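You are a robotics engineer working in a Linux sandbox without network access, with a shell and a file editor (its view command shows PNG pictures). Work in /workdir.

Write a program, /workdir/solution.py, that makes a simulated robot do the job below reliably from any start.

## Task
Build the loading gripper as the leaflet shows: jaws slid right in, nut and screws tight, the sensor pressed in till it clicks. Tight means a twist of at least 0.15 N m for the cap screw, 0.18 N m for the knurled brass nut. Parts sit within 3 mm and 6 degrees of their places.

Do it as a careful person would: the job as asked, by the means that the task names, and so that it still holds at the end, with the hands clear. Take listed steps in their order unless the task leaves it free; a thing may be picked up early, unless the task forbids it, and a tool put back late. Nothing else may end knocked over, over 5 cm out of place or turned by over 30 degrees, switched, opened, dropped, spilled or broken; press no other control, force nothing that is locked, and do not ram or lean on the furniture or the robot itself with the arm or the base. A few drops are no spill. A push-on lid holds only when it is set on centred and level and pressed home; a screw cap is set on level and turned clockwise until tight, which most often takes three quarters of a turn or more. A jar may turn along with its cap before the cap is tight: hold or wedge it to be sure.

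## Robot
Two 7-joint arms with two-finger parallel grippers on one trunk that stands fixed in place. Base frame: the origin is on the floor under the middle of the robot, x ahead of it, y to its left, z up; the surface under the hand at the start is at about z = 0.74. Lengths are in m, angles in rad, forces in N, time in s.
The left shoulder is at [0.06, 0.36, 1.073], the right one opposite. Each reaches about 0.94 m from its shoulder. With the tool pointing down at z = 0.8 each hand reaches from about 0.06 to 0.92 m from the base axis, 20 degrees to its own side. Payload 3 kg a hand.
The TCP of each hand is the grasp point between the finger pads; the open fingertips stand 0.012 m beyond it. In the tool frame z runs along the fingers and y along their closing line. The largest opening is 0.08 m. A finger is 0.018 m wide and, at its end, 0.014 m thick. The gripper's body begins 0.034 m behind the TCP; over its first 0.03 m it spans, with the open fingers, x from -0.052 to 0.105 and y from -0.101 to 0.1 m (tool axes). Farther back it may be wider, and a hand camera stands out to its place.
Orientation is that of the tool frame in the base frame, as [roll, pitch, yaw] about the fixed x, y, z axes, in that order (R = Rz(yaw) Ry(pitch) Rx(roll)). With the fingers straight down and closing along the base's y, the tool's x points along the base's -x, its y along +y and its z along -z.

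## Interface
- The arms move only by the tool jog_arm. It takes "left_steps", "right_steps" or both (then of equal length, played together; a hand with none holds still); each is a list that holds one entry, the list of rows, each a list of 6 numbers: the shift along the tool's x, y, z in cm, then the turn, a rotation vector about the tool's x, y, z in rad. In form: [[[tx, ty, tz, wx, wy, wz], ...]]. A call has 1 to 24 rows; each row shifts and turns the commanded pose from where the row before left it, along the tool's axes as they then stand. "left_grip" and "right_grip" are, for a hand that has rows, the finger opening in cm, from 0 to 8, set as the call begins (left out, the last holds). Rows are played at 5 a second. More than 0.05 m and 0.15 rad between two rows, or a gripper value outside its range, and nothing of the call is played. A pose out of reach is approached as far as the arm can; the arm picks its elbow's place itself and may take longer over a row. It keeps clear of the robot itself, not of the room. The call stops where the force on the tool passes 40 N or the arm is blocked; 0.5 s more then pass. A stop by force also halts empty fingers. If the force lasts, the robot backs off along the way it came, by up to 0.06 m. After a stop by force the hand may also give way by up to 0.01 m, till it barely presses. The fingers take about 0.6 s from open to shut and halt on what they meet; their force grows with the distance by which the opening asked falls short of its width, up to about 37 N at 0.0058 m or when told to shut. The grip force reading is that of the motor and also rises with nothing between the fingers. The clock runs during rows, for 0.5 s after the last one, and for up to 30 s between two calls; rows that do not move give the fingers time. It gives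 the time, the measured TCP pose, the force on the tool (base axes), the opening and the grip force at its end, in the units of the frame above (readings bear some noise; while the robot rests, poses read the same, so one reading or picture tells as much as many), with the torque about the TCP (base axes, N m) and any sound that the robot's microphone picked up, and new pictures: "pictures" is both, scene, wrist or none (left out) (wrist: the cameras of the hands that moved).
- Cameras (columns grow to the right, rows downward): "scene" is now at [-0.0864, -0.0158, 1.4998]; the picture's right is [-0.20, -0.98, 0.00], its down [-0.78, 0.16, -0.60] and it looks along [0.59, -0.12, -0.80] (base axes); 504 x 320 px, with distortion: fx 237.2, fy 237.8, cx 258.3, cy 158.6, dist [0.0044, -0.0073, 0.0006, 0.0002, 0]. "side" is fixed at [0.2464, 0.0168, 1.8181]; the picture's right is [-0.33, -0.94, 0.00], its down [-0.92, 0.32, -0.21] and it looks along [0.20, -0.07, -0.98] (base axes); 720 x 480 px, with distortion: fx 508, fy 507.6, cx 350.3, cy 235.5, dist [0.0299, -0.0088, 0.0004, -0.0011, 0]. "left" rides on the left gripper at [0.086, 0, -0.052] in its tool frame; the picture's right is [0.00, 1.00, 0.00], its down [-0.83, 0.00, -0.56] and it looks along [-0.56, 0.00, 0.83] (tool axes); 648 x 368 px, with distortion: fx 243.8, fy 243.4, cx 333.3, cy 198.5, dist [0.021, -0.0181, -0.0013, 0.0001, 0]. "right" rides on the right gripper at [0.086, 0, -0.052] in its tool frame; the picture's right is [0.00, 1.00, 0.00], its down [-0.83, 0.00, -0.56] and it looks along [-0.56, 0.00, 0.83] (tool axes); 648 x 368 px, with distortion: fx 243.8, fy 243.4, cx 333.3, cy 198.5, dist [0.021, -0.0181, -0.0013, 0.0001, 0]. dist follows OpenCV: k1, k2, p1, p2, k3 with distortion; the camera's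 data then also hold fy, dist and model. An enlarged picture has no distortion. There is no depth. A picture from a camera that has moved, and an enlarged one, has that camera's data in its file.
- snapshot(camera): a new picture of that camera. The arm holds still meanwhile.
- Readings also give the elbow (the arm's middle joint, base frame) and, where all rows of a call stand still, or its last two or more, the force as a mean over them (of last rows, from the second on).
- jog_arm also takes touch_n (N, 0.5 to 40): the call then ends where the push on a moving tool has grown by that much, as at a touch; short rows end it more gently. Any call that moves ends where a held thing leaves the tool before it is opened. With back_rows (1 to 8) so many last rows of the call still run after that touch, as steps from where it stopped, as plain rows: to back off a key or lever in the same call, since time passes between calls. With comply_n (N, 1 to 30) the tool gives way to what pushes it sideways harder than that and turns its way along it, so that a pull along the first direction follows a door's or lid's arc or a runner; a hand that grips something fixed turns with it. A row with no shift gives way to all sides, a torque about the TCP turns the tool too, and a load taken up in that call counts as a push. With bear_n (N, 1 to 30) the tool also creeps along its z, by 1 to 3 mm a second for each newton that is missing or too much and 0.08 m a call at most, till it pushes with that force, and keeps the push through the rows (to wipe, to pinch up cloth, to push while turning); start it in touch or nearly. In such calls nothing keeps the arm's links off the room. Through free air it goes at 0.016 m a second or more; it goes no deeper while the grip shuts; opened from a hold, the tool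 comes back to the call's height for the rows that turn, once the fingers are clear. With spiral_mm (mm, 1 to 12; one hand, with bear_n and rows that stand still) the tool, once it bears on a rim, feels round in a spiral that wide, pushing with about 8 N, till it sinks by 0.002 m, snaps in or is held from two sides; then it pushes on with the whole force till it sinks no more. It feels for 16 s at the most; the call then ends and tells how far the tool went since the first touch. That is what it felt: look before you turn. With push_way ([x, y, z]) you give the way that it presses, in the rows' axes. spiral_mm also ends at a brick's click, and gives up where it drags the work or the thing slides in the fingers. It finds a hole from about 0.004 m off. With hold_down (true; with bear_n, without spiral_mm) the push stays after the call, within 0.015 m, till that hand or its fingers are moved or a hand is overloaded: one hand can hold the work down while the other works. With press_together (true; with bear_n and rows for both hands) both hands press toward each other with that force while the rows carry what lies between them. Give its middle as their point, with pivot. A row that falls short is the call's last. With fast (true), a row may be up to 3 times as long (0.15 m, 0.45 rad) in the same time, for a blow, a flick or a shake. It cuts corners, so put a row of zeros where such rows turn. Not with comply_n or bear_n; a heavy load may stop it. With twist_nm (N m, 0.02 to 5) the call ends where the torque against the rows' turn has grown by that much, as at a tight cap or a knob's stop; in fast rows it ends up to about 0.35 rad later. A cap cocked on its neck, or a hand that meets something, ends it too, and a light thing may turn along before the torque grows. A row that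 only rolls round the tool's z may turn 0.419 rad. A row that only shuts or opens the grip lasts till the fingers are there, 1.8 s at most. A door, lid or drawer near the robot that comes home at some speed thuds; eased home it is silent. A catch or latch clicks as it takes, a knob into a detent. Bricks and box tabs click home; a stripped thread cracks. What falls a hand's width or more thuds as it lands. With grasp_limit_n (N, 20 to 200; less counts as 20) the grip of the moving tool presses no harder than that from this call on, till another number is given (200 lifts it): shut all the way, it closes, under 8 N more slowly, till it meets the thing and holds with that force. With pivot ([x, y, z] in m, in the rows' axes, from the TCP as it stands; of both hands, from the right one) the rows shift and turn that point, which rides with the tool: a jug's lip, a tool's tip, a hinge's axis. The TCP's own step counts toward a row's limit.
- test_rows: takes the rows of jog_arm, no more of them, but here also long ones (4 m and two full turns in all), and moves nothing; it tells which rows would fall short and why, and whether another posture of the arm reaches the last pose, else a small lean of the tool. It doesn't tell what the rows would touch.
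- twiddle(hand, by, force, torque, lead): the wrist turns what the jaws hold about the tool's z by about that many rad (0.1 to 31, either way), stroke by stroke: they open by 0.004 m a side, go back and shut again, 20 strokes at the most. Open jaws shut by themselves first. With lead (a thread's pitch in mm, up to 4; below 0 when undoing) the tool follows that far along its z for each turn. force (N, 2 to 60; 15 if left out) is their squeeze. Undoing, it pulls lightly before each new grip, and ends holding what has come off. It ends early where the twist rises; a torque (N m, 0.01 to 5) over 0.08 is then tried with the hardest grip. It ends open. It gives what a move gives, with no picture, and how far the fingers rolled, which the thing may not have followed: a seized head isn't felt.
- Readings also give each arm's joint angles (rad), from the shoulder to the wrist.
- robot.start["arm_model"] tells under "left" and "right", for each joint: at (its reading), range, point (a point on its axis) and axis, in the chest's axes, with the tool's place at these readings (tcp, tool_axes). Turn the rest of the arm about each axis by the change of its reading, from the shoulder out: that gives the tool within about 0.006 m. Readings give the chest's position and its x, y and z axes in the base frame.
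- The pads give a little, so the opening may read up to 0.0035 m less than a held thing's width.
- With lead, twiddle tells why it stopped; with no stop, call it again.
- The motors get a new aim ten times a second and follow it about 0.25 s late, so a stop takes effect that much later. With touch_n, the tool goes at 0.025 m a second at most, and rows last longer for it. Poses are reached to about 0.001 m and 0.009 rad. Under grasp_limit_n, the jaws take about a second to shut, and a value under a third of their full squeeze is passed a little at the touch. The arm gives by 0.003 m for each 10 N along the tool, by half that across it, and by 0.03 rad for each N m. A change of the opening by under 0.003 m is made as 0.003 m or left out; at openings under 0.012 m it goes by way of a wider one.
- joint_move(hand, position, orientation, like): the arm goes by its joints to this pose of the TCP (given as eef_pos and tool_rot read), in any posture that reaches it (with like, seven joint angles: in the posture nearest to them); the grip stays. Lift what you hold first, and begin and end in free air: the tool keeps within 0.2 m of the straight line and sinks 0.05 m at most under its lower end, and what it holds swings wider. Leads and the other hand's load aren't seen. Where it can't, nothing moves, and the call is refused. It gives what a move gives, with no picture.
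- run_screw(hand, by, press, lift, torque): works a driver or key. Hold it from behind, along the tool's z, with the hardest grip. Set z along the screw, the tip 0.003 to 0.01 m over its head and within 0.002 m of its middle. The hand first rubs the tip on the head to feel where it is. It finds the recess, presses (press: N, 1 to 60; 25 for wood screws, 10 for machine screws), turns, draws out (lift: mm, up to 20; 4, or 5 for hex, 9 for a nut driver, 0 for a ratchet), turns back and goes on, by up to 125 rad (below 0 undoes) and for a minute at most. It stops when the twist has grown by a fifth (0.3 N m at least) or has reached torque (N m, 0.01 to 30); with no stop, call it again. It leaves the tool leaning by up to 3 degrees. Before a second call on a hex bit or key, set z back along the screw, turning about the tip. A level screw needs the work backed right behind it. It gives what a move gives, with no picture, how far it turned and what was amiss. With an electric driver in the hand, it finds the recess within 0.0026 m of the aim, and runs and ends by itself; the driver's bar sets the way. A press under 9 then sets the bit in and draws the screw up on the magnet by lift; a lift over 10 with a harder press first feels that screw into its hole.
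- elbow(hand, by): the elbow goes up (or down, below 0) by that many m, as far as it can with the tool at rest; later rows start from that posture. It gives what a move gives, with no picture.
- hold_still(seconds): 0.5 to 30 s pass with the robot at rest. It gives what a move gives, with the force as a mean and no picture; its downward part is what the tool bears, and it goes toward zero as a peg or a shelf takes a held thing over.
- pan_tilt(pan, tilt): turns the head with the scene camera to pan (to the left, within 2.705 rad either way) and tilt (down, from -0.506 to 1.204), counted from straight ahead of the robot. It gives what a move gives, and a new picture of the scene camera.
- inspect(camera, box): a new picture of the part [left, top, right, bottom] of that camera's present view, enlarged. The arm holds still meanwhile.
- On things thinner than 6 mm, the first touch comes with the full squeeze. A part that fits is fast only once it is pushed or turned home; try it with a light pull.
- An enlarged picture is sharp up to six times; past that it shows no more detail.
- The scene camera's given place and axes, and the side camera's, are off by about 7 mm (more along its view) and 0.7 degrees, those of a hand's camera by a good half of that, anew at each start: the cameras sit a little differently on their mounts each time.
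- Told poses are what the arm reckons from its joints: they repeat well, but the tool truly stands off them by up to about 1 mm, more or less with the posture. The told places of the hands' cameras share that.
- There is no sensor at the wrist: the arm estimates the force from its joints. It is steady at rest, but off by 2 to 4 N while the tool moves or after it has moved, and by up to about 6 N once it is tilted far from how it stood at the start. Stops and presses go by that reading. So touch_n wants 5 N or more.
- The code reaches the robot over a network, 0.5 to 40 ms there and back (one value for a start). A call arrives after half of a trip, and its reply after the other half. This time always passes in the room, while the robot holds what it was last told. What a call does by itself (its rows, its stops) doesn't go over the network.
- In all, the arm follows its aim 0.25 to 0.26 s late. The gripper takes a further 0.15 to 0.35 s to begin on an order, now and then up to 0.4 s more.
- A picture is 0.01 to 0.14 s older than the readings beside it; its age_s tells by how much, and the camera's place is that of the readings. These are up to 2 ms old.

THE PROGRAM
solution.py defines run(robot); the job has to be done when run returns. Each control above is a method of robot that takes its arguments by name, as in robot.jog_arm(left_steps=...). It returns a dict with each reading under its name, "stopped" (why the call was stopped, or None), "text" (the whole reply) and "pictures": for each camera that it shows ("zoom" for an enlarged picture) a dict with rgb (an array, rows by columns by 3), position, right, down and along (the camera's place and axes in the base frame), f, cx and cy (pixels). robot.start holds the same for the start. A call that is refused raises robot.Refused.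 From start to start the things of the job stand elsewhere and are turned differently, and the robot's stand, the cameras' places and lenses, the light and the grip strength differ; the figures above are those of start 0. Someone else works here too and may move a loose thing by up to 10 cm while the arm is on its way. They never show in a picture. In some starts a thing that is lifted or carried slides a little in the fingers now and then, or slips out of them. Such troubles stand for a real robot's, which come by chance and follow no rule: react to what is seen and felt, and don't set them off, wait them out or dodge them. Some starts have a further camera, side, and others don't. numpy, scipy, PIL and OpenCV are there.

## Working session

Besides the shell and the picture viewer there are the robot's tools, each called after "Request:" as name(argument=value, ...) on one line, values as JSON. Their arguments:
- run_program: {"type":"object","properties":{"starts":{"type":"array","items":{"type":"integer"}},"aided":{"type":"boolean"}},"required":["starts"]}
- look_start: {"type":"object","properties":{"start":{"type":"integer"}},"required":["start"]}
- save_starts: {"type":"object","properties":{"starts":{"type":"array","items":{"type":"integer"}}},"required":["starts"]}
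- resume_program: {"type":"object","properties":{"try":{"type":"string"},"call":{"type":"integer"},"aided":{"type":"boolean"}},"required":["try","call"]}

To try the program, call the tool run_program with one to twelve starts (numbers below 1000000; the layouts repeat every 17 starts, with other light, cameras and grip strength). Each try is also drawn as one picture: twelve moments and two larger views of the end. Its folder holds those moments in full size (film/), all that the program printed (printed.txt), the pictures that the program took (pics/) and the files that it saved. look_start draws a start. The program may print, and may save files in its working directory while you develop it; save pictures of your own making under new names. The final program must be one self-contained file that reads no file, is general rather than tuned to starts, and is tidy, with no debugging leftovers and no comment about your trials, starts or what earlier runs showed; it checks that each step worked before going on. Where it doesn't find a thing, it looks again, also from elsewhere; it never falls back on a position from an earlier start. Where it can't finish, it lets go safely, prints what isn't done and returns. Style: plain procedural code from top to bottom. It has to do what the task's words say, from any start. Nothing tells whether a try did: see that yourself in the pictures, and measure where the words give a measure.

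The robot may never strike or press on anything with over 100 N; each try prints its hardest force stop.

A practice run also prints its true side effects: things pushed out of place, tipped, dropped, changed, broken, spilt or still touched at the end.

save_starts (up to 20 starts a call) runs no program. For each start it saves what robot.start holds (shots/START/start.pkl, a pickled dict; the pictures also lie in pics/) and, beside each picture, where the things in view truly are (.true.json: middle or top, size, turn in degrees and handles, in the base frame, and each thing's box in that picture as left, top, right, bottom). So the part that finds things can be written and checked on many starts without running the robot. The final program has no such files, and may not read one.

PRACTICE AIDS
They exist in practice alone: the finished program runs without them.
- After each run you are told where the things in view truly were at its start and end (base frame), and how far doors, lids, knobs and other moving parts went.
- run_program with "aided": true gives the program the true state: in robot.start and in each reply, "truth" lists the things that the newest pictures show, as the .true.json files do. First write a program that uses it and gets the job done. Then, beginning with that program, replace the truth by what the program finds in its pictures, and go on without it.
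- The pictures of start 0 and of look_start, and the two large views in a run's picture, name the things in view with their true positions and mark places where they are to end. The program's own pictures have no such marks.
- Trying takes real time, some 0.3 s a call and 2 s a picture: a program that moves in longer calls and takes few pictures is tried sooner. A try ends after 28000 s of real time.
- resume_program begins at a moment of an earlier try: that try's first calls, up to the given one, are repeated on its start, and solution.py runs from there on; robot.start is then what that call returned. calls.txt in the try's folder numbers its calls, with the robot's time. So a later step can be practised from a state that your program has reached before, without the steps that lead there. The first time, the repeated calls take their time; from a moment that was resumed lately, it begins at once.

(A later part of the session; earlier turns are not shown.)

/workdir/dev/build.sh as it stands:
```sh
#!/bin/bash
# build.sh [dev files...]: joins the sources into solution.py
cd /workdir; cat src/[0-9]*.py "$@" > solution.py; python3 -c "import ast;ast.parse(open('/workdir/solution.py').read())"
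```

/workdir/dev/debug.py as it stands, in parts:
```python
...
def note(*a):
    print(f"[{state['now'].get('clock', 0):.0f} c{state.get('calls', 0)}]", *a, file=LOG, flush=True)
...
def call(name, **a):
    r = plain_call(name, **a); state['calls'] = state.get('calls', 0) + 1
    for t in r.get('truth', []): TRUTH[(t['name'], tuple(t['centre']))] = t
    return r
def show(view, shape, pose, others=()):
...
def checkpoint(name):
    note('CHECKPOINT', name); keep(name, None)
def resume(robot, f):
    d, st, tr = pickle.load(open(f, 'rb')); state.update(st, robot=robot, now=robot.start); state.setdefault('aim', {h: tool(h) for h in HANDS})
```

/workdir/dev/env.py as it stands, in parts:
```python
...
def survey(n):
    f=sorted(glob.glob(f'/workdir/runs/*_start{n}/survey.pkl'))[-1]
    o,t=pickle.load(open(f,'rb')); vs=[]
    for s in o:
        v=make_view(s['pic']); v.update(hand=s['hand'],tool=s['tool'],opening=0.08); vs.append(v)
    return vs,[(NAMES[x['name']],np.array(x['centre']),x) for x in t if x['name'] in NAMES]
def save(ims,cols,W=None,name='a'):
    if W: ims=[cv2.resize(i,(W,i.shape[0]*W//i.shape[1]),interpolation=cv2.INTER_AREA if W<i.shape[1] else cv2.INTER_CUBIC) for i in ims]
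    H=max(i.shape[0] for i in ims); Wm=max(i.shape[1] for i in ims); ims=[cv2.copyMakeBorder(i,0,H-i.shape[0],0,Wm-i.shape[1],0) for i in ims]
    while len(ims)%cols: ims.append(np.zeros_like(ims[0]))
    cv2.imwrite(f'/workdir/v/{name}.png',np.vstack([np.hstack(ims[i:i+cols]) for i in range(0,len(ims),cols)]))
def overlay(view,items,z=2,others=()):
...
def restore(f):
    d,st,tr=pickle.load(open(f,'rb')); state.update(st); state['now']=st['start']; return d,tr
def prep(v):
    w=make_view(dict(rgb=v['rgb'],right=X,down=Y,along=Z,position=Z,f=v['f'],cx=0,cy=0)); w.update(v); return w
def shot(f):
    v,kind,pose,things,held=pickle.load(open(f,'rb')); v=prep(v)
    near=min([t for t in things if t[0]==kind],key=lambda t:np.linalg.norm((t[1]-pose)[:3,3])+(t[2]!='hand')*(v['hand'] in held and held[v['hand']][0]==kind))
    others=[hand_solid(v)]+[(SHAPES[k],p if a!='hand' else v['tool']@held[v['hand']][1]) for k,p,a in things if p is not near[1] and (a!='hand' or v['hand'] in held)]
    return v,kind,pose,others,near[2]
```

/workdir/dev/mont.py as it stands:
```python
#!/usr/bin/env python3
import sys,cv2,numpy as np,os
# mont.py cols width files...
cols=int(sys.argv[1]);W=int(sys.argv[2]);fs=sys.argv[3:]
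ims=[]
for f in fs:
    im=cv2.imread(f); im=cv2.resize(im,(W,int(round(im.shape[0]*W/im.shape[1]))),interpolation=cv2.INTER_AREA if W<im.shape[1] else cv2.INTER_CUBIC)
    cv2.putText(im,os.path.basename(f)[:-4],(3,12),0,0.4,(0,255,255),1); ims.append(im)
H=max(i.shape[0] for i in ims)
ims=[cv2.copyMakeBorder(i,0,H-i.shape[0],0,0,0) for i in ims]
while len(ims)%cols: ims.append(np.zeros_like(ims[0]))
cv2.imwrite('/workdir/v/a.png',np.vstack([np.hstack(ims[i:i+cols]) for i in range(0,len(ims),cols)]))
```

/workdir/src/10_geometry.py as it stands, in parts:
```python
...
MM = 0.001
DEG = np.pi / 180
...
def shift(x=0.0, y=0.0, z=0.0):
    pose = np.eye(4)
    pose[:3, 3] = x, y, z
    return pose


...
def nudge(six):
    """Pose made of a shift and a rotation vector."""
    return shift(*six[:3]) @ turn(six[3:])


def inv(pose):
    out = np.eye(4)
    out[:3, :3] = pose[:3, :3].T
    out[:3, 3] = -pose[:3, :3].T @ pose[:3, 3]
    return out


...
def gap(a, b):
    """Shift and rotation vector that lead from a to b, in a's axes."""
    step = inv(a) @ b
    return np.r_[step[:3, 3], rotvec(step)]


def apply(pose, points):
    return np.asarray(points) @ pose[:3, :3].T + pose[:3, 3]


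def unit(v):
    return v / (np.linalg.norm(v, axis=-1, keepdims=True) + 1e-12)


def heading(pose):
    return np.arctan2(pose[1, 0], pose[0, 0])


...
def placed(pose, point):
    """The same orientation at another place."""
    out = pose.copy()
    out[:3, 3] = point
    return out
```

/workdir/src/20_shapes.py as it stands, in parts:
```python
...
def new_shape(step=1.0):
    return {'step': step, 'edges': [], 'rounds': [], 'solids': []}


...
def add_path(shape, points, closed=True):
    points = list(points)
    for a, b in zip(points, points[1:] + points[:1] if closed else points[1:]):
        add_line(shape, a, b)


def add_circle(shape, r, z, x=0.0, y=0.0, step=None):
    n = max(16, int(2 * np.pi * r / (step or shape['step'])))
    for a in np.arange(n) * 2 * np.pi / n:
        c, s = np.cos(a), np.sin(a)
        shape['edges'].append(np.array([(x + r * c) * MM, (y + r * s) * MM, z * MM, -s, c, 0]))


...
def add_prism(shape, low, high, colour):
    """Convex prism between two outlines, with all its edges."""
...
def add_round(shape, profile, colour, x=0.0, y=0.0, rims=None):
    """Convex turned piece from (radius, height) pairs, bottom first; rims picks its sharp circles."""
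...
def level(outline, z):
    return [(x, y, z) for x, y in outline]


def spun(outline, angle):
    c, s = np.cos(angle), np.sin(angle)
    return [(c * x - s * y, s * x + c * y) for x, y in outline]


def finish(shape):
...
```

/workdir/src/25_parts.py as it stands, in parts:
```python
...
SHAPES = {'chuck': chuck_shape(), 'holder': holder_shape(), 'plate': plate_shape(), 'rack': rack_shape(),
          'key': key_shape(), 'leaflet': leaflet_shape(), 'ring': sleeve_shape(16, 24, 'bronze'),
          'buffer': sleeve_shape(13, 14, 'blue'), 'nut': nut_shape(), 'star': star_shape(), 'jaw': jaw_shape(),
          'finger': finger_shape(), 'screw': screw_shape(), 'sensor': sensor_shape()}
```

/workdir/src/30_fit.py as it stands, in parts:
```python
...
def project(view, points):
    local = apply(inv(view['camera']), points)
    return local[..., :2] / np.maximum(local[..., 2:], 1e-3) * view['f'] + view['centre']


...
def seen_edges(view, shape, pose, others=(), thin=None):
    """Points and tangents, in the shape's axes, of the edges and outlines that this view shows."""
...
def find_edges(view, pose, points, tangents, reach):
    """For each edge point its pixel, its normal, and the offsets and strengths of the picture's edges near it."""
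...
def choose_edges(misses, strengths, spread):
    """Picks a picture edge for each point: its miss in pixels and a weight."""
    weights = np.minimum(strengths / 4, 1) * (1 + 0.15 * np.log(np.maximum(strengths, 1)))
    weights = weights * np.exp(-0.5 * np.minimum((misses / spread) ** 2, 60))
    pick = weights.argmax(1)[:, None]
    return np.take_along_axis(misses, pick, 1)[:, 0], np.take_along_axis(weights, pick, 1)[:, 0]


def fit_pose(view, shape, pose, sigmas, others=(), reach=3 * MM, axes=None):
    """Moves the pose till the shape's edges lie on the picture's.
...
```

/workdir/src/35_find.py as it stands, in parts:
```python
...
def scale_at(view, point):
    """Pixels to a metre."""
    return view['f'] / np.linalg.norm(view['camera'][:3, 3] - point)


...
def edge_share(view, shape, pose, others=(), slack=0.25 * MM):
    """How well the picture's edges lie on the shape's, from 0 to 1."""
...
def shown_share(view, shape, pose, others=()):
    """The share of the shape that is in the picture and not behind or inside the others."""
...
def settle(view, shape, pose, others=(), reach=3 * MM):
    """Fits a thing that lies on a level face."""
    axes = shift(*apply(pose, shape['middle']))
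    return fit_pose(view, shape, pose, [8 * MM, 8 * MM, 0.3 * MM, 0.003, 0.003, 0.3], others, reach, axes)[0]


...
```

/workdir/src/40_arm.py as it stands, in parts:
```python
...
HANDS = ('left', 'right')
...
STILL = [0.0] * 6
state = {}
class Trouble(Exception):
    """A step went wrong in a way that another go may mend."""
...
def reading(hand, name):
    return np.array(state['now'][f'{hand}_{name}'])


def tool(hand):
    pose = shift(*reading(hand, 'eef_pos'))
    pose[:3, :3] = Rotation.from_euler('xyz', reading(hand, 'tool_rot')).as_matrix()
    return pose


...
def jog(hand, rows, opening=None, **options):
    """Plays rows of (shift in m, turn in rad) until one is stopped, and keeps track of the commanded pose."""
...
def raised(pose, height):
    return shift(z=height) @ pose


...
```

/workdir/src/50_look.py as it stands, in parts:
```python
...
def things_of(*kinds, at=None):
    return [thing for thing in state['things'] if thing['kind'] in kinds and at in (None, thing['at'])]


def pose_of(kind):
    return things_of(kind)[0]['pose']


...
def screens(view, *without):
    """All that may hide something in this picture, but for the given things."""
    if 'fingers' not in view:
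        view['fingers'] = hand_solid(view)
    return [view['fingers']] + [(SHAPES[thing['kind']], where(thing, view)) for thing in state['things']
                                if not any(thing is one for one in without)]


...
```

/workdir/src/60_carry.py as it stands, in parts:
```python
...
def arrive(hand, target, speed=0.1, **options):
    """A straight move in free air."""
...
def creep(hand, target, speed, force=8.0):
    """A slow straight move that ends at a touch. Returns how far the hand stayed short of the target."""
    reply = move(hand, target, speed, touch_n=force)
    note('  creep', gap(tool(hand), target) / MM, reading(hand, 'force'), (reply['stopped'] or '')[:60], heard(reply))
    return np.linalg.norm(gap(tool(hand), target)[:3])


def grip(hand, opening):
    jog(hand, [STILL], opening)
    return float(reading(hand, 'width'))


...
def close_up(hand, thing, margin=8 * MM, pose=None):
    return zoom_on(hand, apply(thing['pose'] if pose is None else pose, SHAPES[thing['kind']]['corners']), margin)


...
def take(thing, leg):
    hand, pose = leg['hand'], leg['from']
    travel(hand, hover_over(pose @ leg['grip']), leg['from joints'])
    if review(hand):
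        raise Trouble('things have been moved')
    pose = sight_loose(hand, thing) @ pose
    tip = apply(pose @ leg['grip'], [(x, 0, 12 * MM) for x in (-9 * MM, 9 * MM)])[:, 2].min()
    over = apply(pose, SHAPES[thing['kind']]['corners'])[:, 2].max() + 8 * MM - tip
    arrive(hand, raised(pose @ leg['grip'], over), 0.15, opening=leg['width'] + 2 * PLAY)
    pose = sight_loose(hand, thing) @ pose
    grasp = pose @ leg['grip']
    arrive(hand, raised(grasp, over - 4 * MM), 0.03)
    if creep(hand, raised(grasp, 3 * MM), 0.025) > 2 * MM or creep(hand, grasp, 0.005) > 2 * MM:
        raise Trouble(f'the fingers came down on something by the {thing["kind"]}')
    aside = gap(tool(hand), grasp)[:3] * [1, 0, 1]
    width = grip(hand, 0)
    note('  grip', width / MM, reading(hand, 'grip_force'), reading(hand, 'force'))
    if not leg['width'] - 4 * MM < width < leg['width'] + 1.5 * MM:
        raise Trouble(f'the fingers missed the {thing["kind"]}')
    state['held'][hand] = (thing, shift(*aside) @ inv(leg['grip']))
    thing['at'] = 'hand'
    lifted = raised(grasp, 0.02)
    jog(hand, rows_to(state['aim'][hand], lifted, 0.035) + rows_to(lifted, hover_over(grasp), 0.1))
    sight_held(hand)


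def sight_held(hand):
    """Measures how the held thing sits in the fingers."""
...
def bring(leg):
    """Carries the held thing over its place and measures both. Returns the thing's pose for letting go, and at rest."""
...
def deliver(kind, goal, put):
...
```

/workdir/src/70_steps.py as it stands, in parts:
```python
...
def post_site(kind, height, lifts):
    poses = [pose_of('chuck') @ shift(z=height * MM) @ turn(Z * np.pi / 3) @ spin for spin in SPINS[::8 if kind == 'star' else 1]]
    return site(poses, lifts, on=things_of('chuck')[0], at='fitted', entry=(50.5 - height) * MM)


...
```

View /workdir/v/a.png

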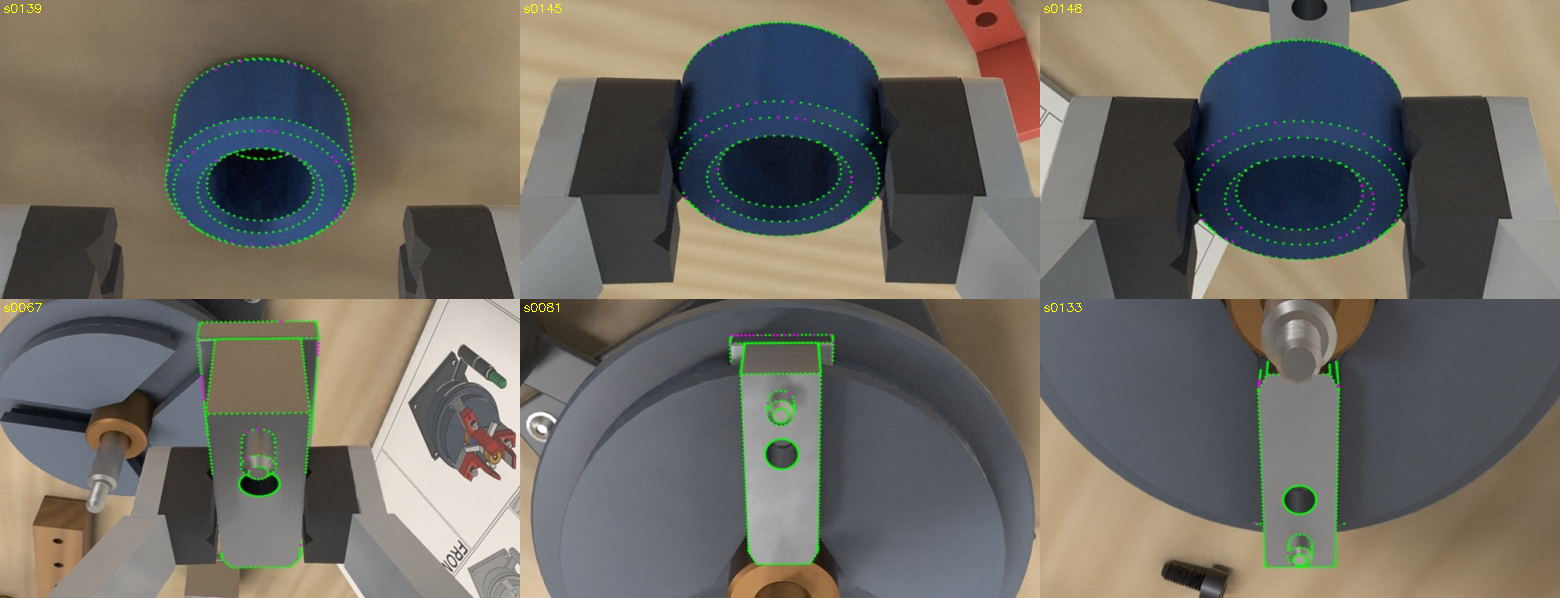

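```bash
cd /workdir; grep calibrate runs/013_start*/log.txt | cut -c1-170; cat > /tmp/q.py <<'EOF'
exec(open('/workdir/dev/env.py').read())
for f in ('runs/014_start0','runs/013_start8'):
  (views,close),tr=restore(f+'/survey.pkl'); chuck=things_of('chuck')[0]; shape=SHAPES['chuck']
  for h in HANDS:
    data=[]
    for v in views+close:
        if v['hand']==h:
            v=prep(v); o=screens(v,chuck)
            if shown_share(v,shape,chuck['pose'],o)<.8: continue
            seen,sh=fit_pose(v,shape,chuck['pose'],[9*MM]*3+[.01]*3,o,3*MM); data.append((v,inv(v['camera'])@seen@shift(z=15*MM)))
            print(h,round(np.linalg.norm(data[-1][1][:3,3])/MM),(seen[:3,3]/MM).round(1),round(sh,2))
    body=chuck['pose']; m=state['mount'][h]
    def misses(x): return np.concatenate([gap(body@nudge(x[:6])@shift(z=15*MM),v['tool']@m@nudge(x[6:12])@placed(seen,seen[:3,3]*(1+x[12])))/([.2*MM]*3+[.004]*3) for v,seen in data]+[x/[.02,.02,.007,.004,.004,.05,.004,.004,.004,.01,.01,.01,.05]])
    x=least_squares(misses,np.zeros(13),x_scale=1e-3).x
    print('  ',(body@nudge(x[:6]))[:3,3]/MM,x[6:]/MM,misses(x)[:-13].reshape(-1,6).std(0)*[.2,.2,.2,4,4,4])
EOF
python3 /tmp/q.py
```

```text
runs/013_start0/log.txt:[28 c22] calibrate right [ 3.539 -1.048  0.808 -3.305  0.813  0.916  2.554  1.453 -3.94  -5.707 -1.028  0.74 ] [0.523 0.866 0.658 0.64  0.659 0.71
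runs/013_start0/log.txt:[46 c33] calibrate left [-1.394 -0.285  0.95  -0.857  0.246 -3.097  1.277  0.693 -4.063 -0.981 -1.585  9.893] [1.161 0.329 1.608 1.347 0.645 0.739
runs/013_start8/log.txt:[26 c18] calibrate right [-5.263  1.282 -0.067  0.044  3.179  6.613 -0.814 -0.806 -5.69  -6.048  3.751  3.343] [0.159 0.268 0.461 0.585 0.462 0.5 
runs/013_start8/log.txt:[44 c29] calibrate left [ 0.217 -0.143  0.84   0.202 -0.169 -5.206 -2.104 -3.318 -2.139  0.949 -3.736 -4.457] [0.582 0.262 0.477 0.571 0.287 0.567
left 200 [559.6 -71.2 796.2] 0.89
left 290 [559.6 -70.8 796.4] 0.91
left 184 [559.5 -70.8 796.1] 0.88
left 200 [559.4 -70.7 796.1] 0.94
   [559.546 -70.885 794.793] [ 0.284 -0.627  0.097 -0.349 -0.935  2.094  5.46 ] [0.077 0.063 0.047 0.917 0.608 0.844]
right 413 [560.3 -70.1 796.1] 0.81
right 388 [559.9 -70.4 793.8] 0.99
right 198 [559.6 -69.8 795.4] 0.89
right 289 [559.5 -69.8 795.6] 0.86
right 182 [559.5 -69.9 795.8] 0.89
right 198 [559.7 -69.6 795.6] 0.94
   [559.503 -70.085 795.56 ] [ 0.802  0.231  0.101  1.836 -2.62  -0.916 -1.324] [0.315 0.334 0.565 2.465 2.275 0.847]
left 426 [710.3  80.  795.6] 0.81
left 198 [710.4  80.2 796. ] 0.88
left 289 [710.4  80.3 796.1] 0.88
left 181 [710.3  80.1 796.2] 0.9
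left 198 [710.5  80.4 796.1] 0.91
   [710.431  80.228 796.461] [ 0.173  0.118  0.055 -0.456 -0.622 -0.55  -1.752] [0.075 0.04  0.069 1.758 0.588 0.974]
right 428 [709.4  81.2 795.5] 0.89
right 202 [710.1  80.  795.1] 0.89
right 182 [710.1  80.2 795. ] 0.93
right 203 [710.2  80.1 795.2] 0.95
   [710.098  80.135 795.042] [ 0.577 -0.071 -0.243 -0.306 -3.543  4.478  1.518] [0.033 0.048 0.072 0.912 1.108 2.118]
```

```bash
cd /workdir; python3 - <<'EOF'
def sub(f, a, b, n=1):
    s=open(f).read(); assert a in s, (f,a); open(f,'w').write(s.replace(a,b,n))
f='src/60_carry.py'
sub(f,"""def grip(hand, opening):
    jog(hand, [STILL], opening)""","""def grip(hand, opening, squeeze=200):
    jog(hand, [STILL], opening, grasp_limit_n=squeeze)""")
sub(f,"width = grip(hand, 0)","width = grip(hand, 0, 20 if thing['kind'] == 'buffer' else 200)")
sub('src/35_find.py',"[8 * MM, 8 * MM, 0.3 * MM, 0.003, 0.003, 0.3]","[8 * MM, 8 * MM, 0.15 * MM, 0.003, 0.003, 0.3]")
EOF
cat > dev/e6.py <<'EOF'
def say(tag,h,r):
    note(tag,(tool(h)[:3,3]/MM).round(1),round(heading(tool(h))/DEG),'F',reading(h,'force'),'T',reading(h,'torque'),'w',reading(h,'width'),reading(h,'grip_force'),
         [l for l in r['text'].splitlines() if not l.startswith(('left_','right_','chest','head','clock','left j','right j'))])
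def put_nut(leg):
    h,(pose,rest)=leg['hand'],bring(leg); back=inv(state['held'][h][1]); nut=state['held'][h][0]
    arrive(h,raised(pose,6*MM)@back,0.04)
    creep(h,raised(pose,2*MM)@back,0.005)
    say('bear',h,jog(h,[STILL]*8,bear_n=6)); note('nut z',gap(pose_of('chuck'),tool(h)@inv(back))/MM)
    checkpoint('c5a')
    for i in range(3):
        say('turn',h,jog(h,[[0,0,0,0,0,.2]]*5,bear_n=6,twist_nm=0.3)); note('nut z',gap(pose_of('chuck'),tool(h)@inv(back))/MM)
    sight_held(h)
    checkpoint('c5b')
    say('twiddle',h,call('twiddle',hand=h,by=6.28,force=25,lead=1.25,torque=0.3))
    view=close_up(h,nut,8*MM,pose); o=screens(view,nut)
    seen=fit_pose(view,SHAPES['nut'],raised(pose,-1*MM),[1*MM,1*MM,3*MM,.01,.01,.001],o,4*MM)[0]; show(view,SHAPES['nut'],seen,o); note('nut seen',gap(pose_of('chuck'),seen)/MM)
    checkpoint('c5c')
    raise Trouble('end')
def run(robot):
    resume(robot,'/workdir/runs/018_start0/c22.pkl'); state['calls']=133
    try:
        deliver('buffer',lambda:post_site('buffer',24,(0.5,4)),lower); checkpoint('c3')
        deliver('star',lambda:post_site('star',38,(0.3,)),lower); checkpoint('c4')
        deliver('nut',nut_site,put_nut)
    except Trouble as e: note('TROUBLE',e); print(e)
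EOF
dev/build.sh dev/debug.py dev/e6.py; tail -3 runs/018_start0/calls.txt; head -3 runs/018_start0/calls.txt
```

```text
149 187.7 s jog_arm
150 189.4 s jog_arm
151 190.7 s jog_arm
1 1.9 s joint_move
2 3.2 s joint_move
3 3.2 s inspect
```

Request:
resume_program(try="018_start0", call=133)

```text
start 0: the program ran to its end; ended at 216 s after 41 calls; force stops 0; side effects: gripper star is still touched; picture: runs/019_start0/film.png
truly, at the start (base frame, m): base jaw middle [0.61, 0.056, 0.757], turned 103.0 degrees; gripper finger middle [0.346, 0.01, 0.765], turned -73.0 degrees; base jaw middle [0.527, 0.054, 0.757], turned 45.0 degrees; gripper finger middle [0.441, 0.242, 0.765], turned -120.0 degrees; base jaw middle [0.513, 0.163, 0.757], turned -36.0 degrees; gripper finger middle [0.522, 0.292, 0.765], turned -138.0 degrees; bronze ring middle [0.522, -0.184, 0.752], turned 47.0 degrees; blue buffer middle [0.384, 0.171, 0.747], turned -87.0 degrees; pusher star middle [0.42, -0.188, 0.747], turned -148.0 degrees; cap screw middle [0.588, -0.203, 0.745], turned 140.0 degrees; cap screw middle [0.414, -0.303, 0.745], turned 37.0 degrees; cap screw middle [0.562, -0.339, 0.745], turned 153.0 degrees; knurled brass nut middle [0.442, -0.463, 0.746], turned 117.0 degrees; green sensor middle [0.565, -0.5, 0.749], turned 10.0 degrees; cross-handled hex key middle [0.652, -0.345, 0.798], turned -83.0 degrees; screw rack middle [0.51, -0.34, 0.754], turned -90.0 degrees
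truly, at the end (base frame, m): base jaw middle [0.581, -0.034, 0.813], turned 60.0 degrees; gripper finger middle [0.346, 0.01, 0.765], turned -73.0 degrees; base jaw middle [0.518, -0.07, 0.813], turned -180.0 degrees; gripper finger middle [0.441, 0.242, 0.765], turned -120.0 degrees; base jaw middle [0.581, -0.106, 0.813], turned -60.0 degrees; gripper finger middle [0.522, 0.292, 0.765], turned -138.0 degrees; bronze ring middle [0.56, -0.07, 0.808], turned 176.0 degrees; blue buffer middle [0.56, -0.07, 0.827], turned -43.0 degrees; pusher star middle [0.556, -0.079, 0.851], turned 151.0 degrees; cap screw middle [0.588, -0.203, 0.745], turned 140.0 degrees; cap screw middle [0.414, -0.303, 0.745], turned 37.0 degrees; cap screw middle [0.562, -0.339, 0.745], turned 153.0 degrees; knurled brass nut middle [0.442, -0.463, 0.746], turned 117.0 degrees; green sensor middle [0.565, -0.5, 0.749], turned 10.0 degrees; leaflet middle [0.834, -0.066, 0.873], turned -86.0 degrees; cross-handled hex key middle [0.652, -0.345, 0.798], turned -83.0 degrees
it does not go in
```

```bash
cd /workdir; sed 's/  */ /g' runs/019_start0/log.txt | cut -c1-420
```

```text
[166 c133] plan buffer right to fitted 1.15 0.39 0.76 tilts [0, 0] grip [ 0. 0. 13.]
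[174 c137] sight buffer [ 0.311 1.261 -0.004 0.257 -0.731 -0. ] 0.93
[176 c138] arrive 0 [ 0.456 0.435 -0.3 1.479 -1.276 -2.228]
[176 c139] sight buffer [ 1.047 0.292 0.025 -0.033 0.371 0. ] 0.67
[177 c140] arrive 0 [ 0.465 -0.191 0.174 1.415 -0.909 -2.228]
[178 c141] creep [-0.198 0.356 0.38 1.415 -0.909 -2.228] [-0.7 0.7 0.2] 
[179 c142] creep [-0.005 0.408 0.08 1.415 -0.909 -2.228] [-0.2 0.6 -0.1] 
[180 c143] grip 25.0 18.4 [-0.2 0.6 -0.1]
[183 c145] held [ 1.352 -0.237 -0.066 -0.168 -0.449 -0. ] 0.85 0.85 24.7
[186 c147] body [-0.125 0.275 -0.079 0.773 0.412 4.509] 0.92
[186 c148] held [ 0.038 -0.022 -0.041 0.757 0.278 0. ] 0.87 0.87 24.7
[188 c149] arrive 0 [-0.041 -0.379 -0.09 2.014 3.822 -4.155]
[189 c150] creep [-0.185 0.166 0.313 2.014 3.822 -4.155] [0. 0. 0.2] 
[191 c151] creep [-0.135 0.252 0.513 2.018 1.822 -4.162] [-0.6 -0.4 0.1] 
[192 c152] creep [ 0.138 0.325 0.313 2.018 1.822 -4.162] [-0.2 -0.3 0.4] 
[195 c156] body [-0.236 -0.07 -0.441 0.237 0.609 2.407] 0.9
[195 c157] fitted buffer [ 0.324 0.244 0.477 0.898 -1.561 0.001] 0.94
[195 c157] CHECKPOINT c3
[195 c157] plan star left to fitted 1.49 0.44 1.04 tilts [0, 0] grip [ 0. 0. 18.3]
[201 c161] sight star [-1.176 -0.627 0.091 -1.342 -0.781 -2.494] 0.7
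[203 c162] arrive 0 [ 0.424 -0.293 0.551 0.953 -1.706 0.162]
[203 c163] sight star [ 0.377 -0.69 0.104 4.739 -3.687 -12.14 ] 0.55
[204 c164] arrive 0 [ 0.492 -0.383 -0.554 -2.617 0.585 2.299]
[205 c165] creep [ 0.102 -0.695 -0.219 -2.621 -1.42 3.289] [2.1 0.5 0.7] 
[206 c166] creep [ 0.301 -0.69 0.081 -2.617 0.58 3.299] [2.6 1.2 0.5] 
[207 c167] grip 22.9 37.1 [2.5 1. 0.6]
[210 c169] held [ 1.682 -0.142 -1.358 -6.164 6.973 -7.102] 0.77 0.77 22.9
[212 c171] body [-0.298 -0.791 0.307 0.12 0.243 -5.205] 0.68
[212 c172] held [-0.135 -0.106 0.122 3.948 -2.164 0.474] 0.72 0.72 22.9
[214 c173] arrive 0 [-0.561 -0.017 0.068 -2.033 0.968 6.436]
[216 c174] creep [-1.138 0.011 2.268 -2.04 -1.032 6.449] [-0.1 0. 4.5] 
[216 c174] TROUBLE it does not go in
```

```bash
cd /workdir; dev/mont.py 2 780 runs/019_start0/s0{161,163,169,172}.jpg
```

```text
(no output)
```

View /workdir/v/a.png

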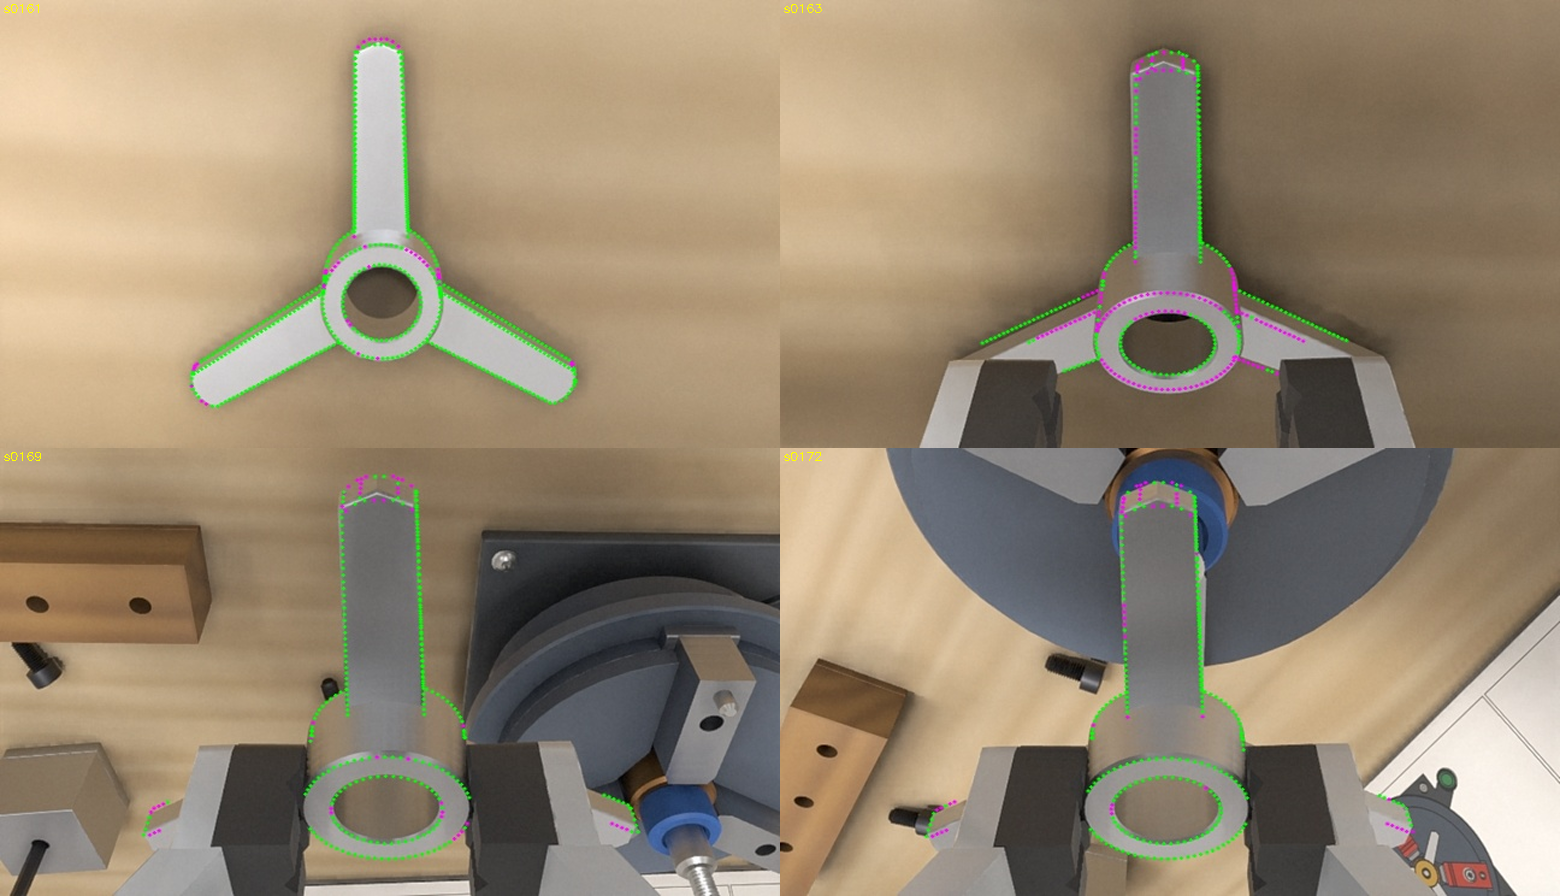

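```bash
cd /workdir; cat > dev/dimfit.py <<'EOF'
exec(open('/workdir/dev/env.py').read())
def dimfit(make,p0,files,zs,names=None,sig=0.5,rounds=4):
    """zs: for each file the known z (mm) of the origin and its sigma, or None"""
    S=[shot(f) for f in files]; poses=[s[2] for s in S]; p=np.array(p0,float); n=len(p)
    for it in range(rounds):
        shape=make(*p); obs=[]
        for (v,k,_,o,at),P in zip(S,poses):
            pts,tan=seen_edges(v,shape,P,o); px,nn,off,st=find_edges(v,P,pts,tan,5 if it<2 else 3); m,w=choose_edges(off,st,2.5 if it<2 else 1.2)
            g=w>.15; obs.append((px[g]+nn[g]*m[g,None],nn[g],w[g]))
        def res(x,cache={}):
            key=tuple(x[:n])
            if key not in cache: cache[key]=make(*x[:n])
            sh=cache[key]; out=[]
            for i,((v,k,_,o,at),P,(q,qn,w),z) in enumerate(zip(S,poses,obs,zs)):
                d=x[n+6*i:n+6*i+6]*[MM,MM,MM,.01,.01,.01]; Q=P@nudge(d)
                k2=(key,i)
                if k2 not in cache: cache[k2]=seen_edges(v,sh,P,o)
                pts,tan=cache[k2]; a=project(v,apply(Q,pts)); t=unit(project(v,apply(Q,pts+1e-4*tan))-a); nr=t[:,::-1]*[1,-1]
                f=lambda a,nr:np.c_[a,6*(nr[:,0]**2-nr[:,1]**2),12*nr[:,0]*nr[:,1]]
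                j=cKDTree(f(a,nr)).query(f(q,qn))[1]
                out.append(np.sum((q-a[j])*nr[j],1)*np.sign(np.sum(nr[j]*qn,1))*np.sqrt(np.minimum(w,1)))
                out.append(d[3:]*20)
                if z: out.append([10*(Q[2,3]/MM-z[0])/z[1],*(10*Q[2,:2]/.003)])
            return np.concatenate(out+[(x[:n]-p0)/sig])
        x0=np.r_[p,np.zeros(6*len(S))]
        for _ in range(3):
            r=res(x0); J=np.array([(res(x0+e)-r)/.02 for e in np.eye(len(x0))*.02]).T; J=np.clip(J,-60,60); w=1/np.sqrt(1+(r/.7)**2)
            k=0
            x0=x0-np.linalg.lstsq(J*w[:,None],r*w,rcond=None)[0]
        p=x0[:n]; poses=[P@nudge(x0[n+6*i:n+6*i+6]*[MM,MM,MM,.01,.01,.01]) for i,P in enumerate(poses)]
    print(p.round(2),'rms',np.median(abs(res(x0))).round(3))
    for f,s,P in zip(files,S,poses): print(' ',f[-8:-4],(P[:3,3]/MM).round(1),'was',(s[2][:3,3]/MM).round(1),'in tool',(gap(s[0]['tool'],P)[:3]/MM).round(1),round(edge_share(s[0],make(*p),P,s[3]),2))
    save([overlay(s[0],[(make(*p),P)],1,s[3]) for s,P in zip(S,poses)][:6],2,780)
    return p
EOF
cat > /tmp/q.py <<'EOF'
exec(open('/workdir/dev/dimfit.py').read())
def make(R,H,b,w0,w1,l1,l2,T):
    shape = new_shape()
    add_round(shape, [(R, 0), (R, H)], 'steel')
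    add_circle(shape, b, 0); add_circle(shape, b, H)
    for k in range(3):
        outline = spun([(9, w0), (l1, w1), (l2, 0), (l1, -w1), (9, -w0)], k * 120 * DEG)
        add_prism(shape, level(outline, 0), level(outline, T), 'steel')
    return finish(shape)
dimfit(make,[11.6,13,7.5,5.3,4.2,44,46,5.1],[f'runs/019_start0/s0{n}.pkl' for n in (161,163,169,172)],[(740.1,.3),(741,.7),None,None])
EOF
time python3 /tmp/q.py
```

```text
[11.5  12.96  7.76  5.47  4.29 43.73 45.64  4.07] rms 0.362
  0161 [ 413.8 -180.   740.1] was [ 413.5 -180.   740. ] in tool [ -0.5  -1.8 190. ] 0.83
  0163 [ 413.9 -180.   740.9] was [ 414.3 -180.   740.1] in tool [-0.  -0.4 32.7] 0.7
  0169 [ 413.3 -180.2  912.1] was [ 412.7 -180.1  912.5] in tool [ 1.4 -0.2 17.4] 0.86
  0172 [558.1 -69.4 892. ] was [558.1 -69.1 892.1] in tool [ 1.6 -0.3 17.3] 0.88
real	0m5.051s
user	0m6.396s
sys	0m0.107s
```

View /workdir/v/a.png

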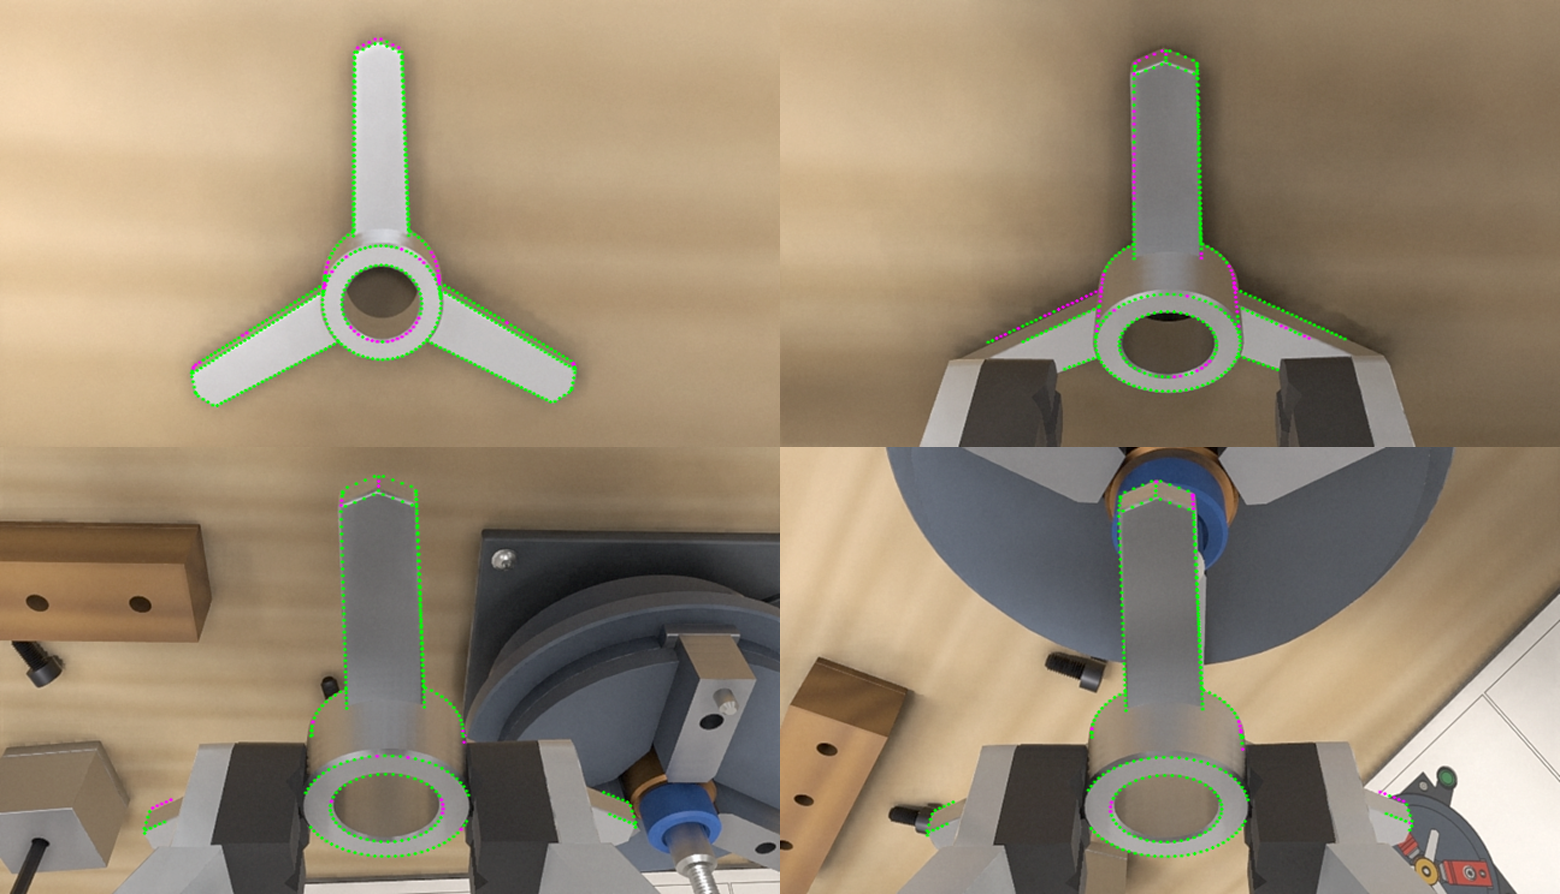

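```bash
cd /workdir; cat > /tmp/q.py <<'EOF'
exec(open('/workdir/dev/env.py').read())
ims=[]
for n in (161,163,169,172):
    v,k,P,o,at=shot(f'runs/019_start0/s0{n}.pkl'); c=project(v,apply(P,[0,0,.009])); r=int(.018*scale_at(v,P[:3,3])); print(v['rgb'].shape,v['f'],r)
    im=cv2.getRectSubPix(np.ascontiguousarray(v['rgb'][...,::-1]),(2*r,2*r),tuple(c)); ims.append(cv2.resize(im,(520,520),interpolation=cv2.INTER_CUBIC))
save(ims[:3],3)
EOF
python3 /tmp/q.py
```

```text
(372, 648, 3) 1034.5 71
(372, 648, 3) 583.6 83
(372, 648, 3) 594.5 95
(372, 648, 3) 585.8 93
```

View /workdir/v/a.png

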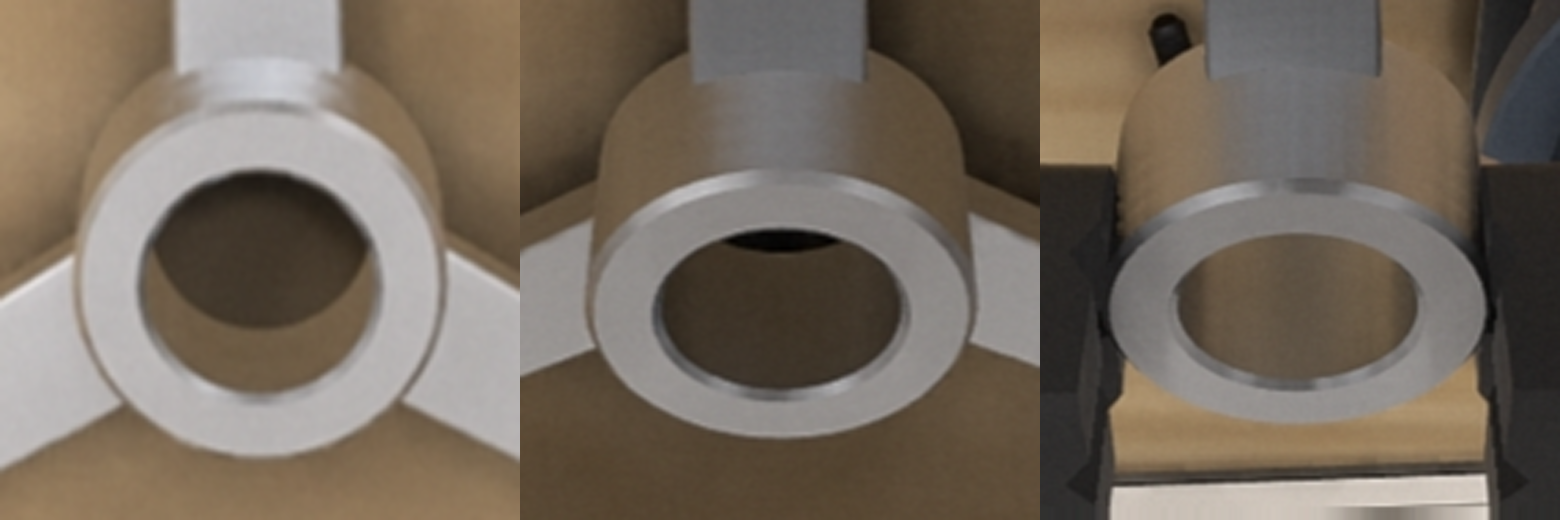

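```bash
cd /workdir; cat > /tmp/q.py <<'EOF'
exec(open('/workdir/dev/dimfit.py').read())
def make(R,H,b,w0,w1,l1,l2,T,c,c2):
    shape = new_shape()
    add_round(shape, [(R, 0), (R, H-c),(R-c,H)], 'steel')
    add_circle(shape, b, 0); add_circle(shape, b+c2, H); add_circle(shape, b, H-c2)
    for k in range(3):
        outline = spun([(9, w0), (l1, w1), (l2, 0), (l1, -w1), (9, -w0)], k * 120 * DEG)
        add_prism(shape, level(outline, 0), level(outline, T), 'steel')
    return finish(shape)
dimfit(make,[12,13,7.35,5.5,4.3,44,46,4.5,.5,.5],[f'runs/019_start0/s0{n}.pkl' for n in (161,163,169,172)],[(740.1,.3),(741,.7),None,None],rounds=6)
def mk(R,H,c,b,c2,col):
    shape = new_shape()
    add_round(shape, [(R - c, 0), (R, c), (R, H - c), (R - c, H)], col)
    for z, into in ((0, c2), (H, -c2)):
        add_circle(shape, b+c2, z); add_circle(shape, b, z + into)
    shape['solids']=SHAPES['ring' if R>14 else 'buffer']['solids']
    return finish(shape)
import shutil; shutil.copy('v/a.png','v/b.png')
dimfit(lambda *p:mk(*p,'bronze'),[16,24,1.2,7.35,1.2],[f'runs/018_start0/s00{n}.pkl' for n in (36,38,44,47,56)],[(740.1,.3),(741,.7),None,None,(796.2,.3)])
dimfit(lambda *p:mk(*p,'blue'),[13,14,1.2,7.35,1.2],[f'runs/019_start0/s0{n}.pkl' for n in (137,139,145,148,157)],[(740.,.3),(740.5,.7),None,None,(820,.3)])
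EOF
time python3 /tmp/q.py
```

```text
[11.98 12.62  7.33  5.51  4.31 43.71 45.71  3.49  0.6   0.48] rms 0.208
  0161 [ 413.7 -180.   740.8] was [ 413.5 -180.   740. ] in tool [ -0.4  -1.8 189.3] 0.87
  0163 [ 413.6 -179.9  741.8] was [ 414.3 -180.   740.1] in tool [ 0.3 -0.3 31.8] 0.89
  0169 [ 413.3 -180.2  912.5] was [ 412.7 -180.1  912.5] in tool [ 1.5 -0.3 17. ] 0.9
  0172 [558.3 -69.6 892.1] was [558.1 -69.1 892.1] in tool [ 1.3 -0.3 17.2] 0.9
[16.03 23.86  1.2   7.36  1.22] rms 0.13
  0036 [ 520.9 -185.   740.1] was [ 520.9 -185.   740. ] in tool [-92.8   1.1 166.2] 0.95
  0038 [ 521.1 -184.9  741. ] was [ 521.  -185.   740.7] in tool [-19.9  -0.4  41.8] 0.97
  0044 [ 520.9 -184.   907. ] was [ 520.9 -184.   907. ] in tool [-8.  -0.1 21.7] 0.95
  0047 [559.3 -70.4 892.2] was [559.3 -70.4 892.2] in tool [-8.  -0.2 21.7] 0.94
  0056 [560.2 -70.7 796.2] was [560.2 -70.7 796.2] in tool [-62.1  -0.7 118.7] 0.97
[13.02 14.05  1.24  7.34  1.22] rms 0.152
  0137 [383.4 170.7 740. ] was [383.4 170.7 740. ] in tool [ -0.8   0.1 189.1] 0.93
  0139 [383.3 170.7 740.8] was [384.4 171.  740. ] in tool [ 0.5  0.4 32.9] 0.87
  0145 [383.1 170.8 917.1] was [383.  170.7 917.2] in tool [ 1.3 -0.2 13.1] 0.85
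  0148 [559.9 -71.4 891.4] was [559.9 -71.5 891.5] in tool [ 1.3 -0.3 13.1] 0.87
  0157 [559.3 -69.8 819.4] was [559.2 -69.9 819.6] in tool [  0.9  -0.5 110.3] 0.94
real	0m15.183s
user	0m19.419s
sys	0m0.131s
```

```bash
cd /workdir; cat > /tmp/q.py <<'EOF'
exec(open('/workdir/dev/dimfit.py').read())
def make(w0,w1,l1,l2,T0,T,c):
    shape = new_shape()
    add_round(shape, [(11.5,0),(12, .5), (12, 12.5),(11.5,13)], 'steel')
    add_circle(shape, 7.35, .5); add_circle(shape, 7.85, 13); add_circle(shape, 7.35, 12.5)
    for k in range(3):
        outline = spun([(10, w0), (l1, w1), (l2, 0), (l1, -w1), (10, -w0)], k * 120 * DEG)
        add_prism(shape, level(outline, T0), level(outline, T-c), 'steel')
        outline = spun([(10, w0-c), (l1-c/2, w1-c), (l2-c, 0), (l1-c/2, c-w1), (10, c-w0)], k * 120 * DEG)
        add_path(shape, level(outline, T))
    return finish(shape)
dimfit(make,[5.6,4.5,44,46,.4,4.5,.4],[f'runs/019_start0/s0{n}.pkl' for n in (161,163,169,172)],[(740.1,.3),(741,.7),None,None],rounds=6)
EOF
time python3 /tmp/q.py
```

```text
[ 5.79  4.54 43.99 45.93  0.5   4.32  0.35] rms 0.402
  0161 [ 413.5 -179.9  740.3] was [ 413.5 -180.   740. ] in tool [ -0.1  -1.7 189.8] 0.59
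  0163 [ 414.3 -180.   740.8] was [ 414.3 -180.   740.1] in tool [-0.4 -0.3 32.8] 0.74
  0169 [ 412.5 -180.1  912.6] was [ 412.7 -180.1  912.5] in tool [ 2.2 -0.1 16.9] 0.67
  0172 [558.3 -69.7 891.7] was [558.1 -69.1 892.1] in tool [ 1.2 -0.3 17.6] 0.8
real	0m8.253s
user	0m15.518s
sys	0m0.088s
```

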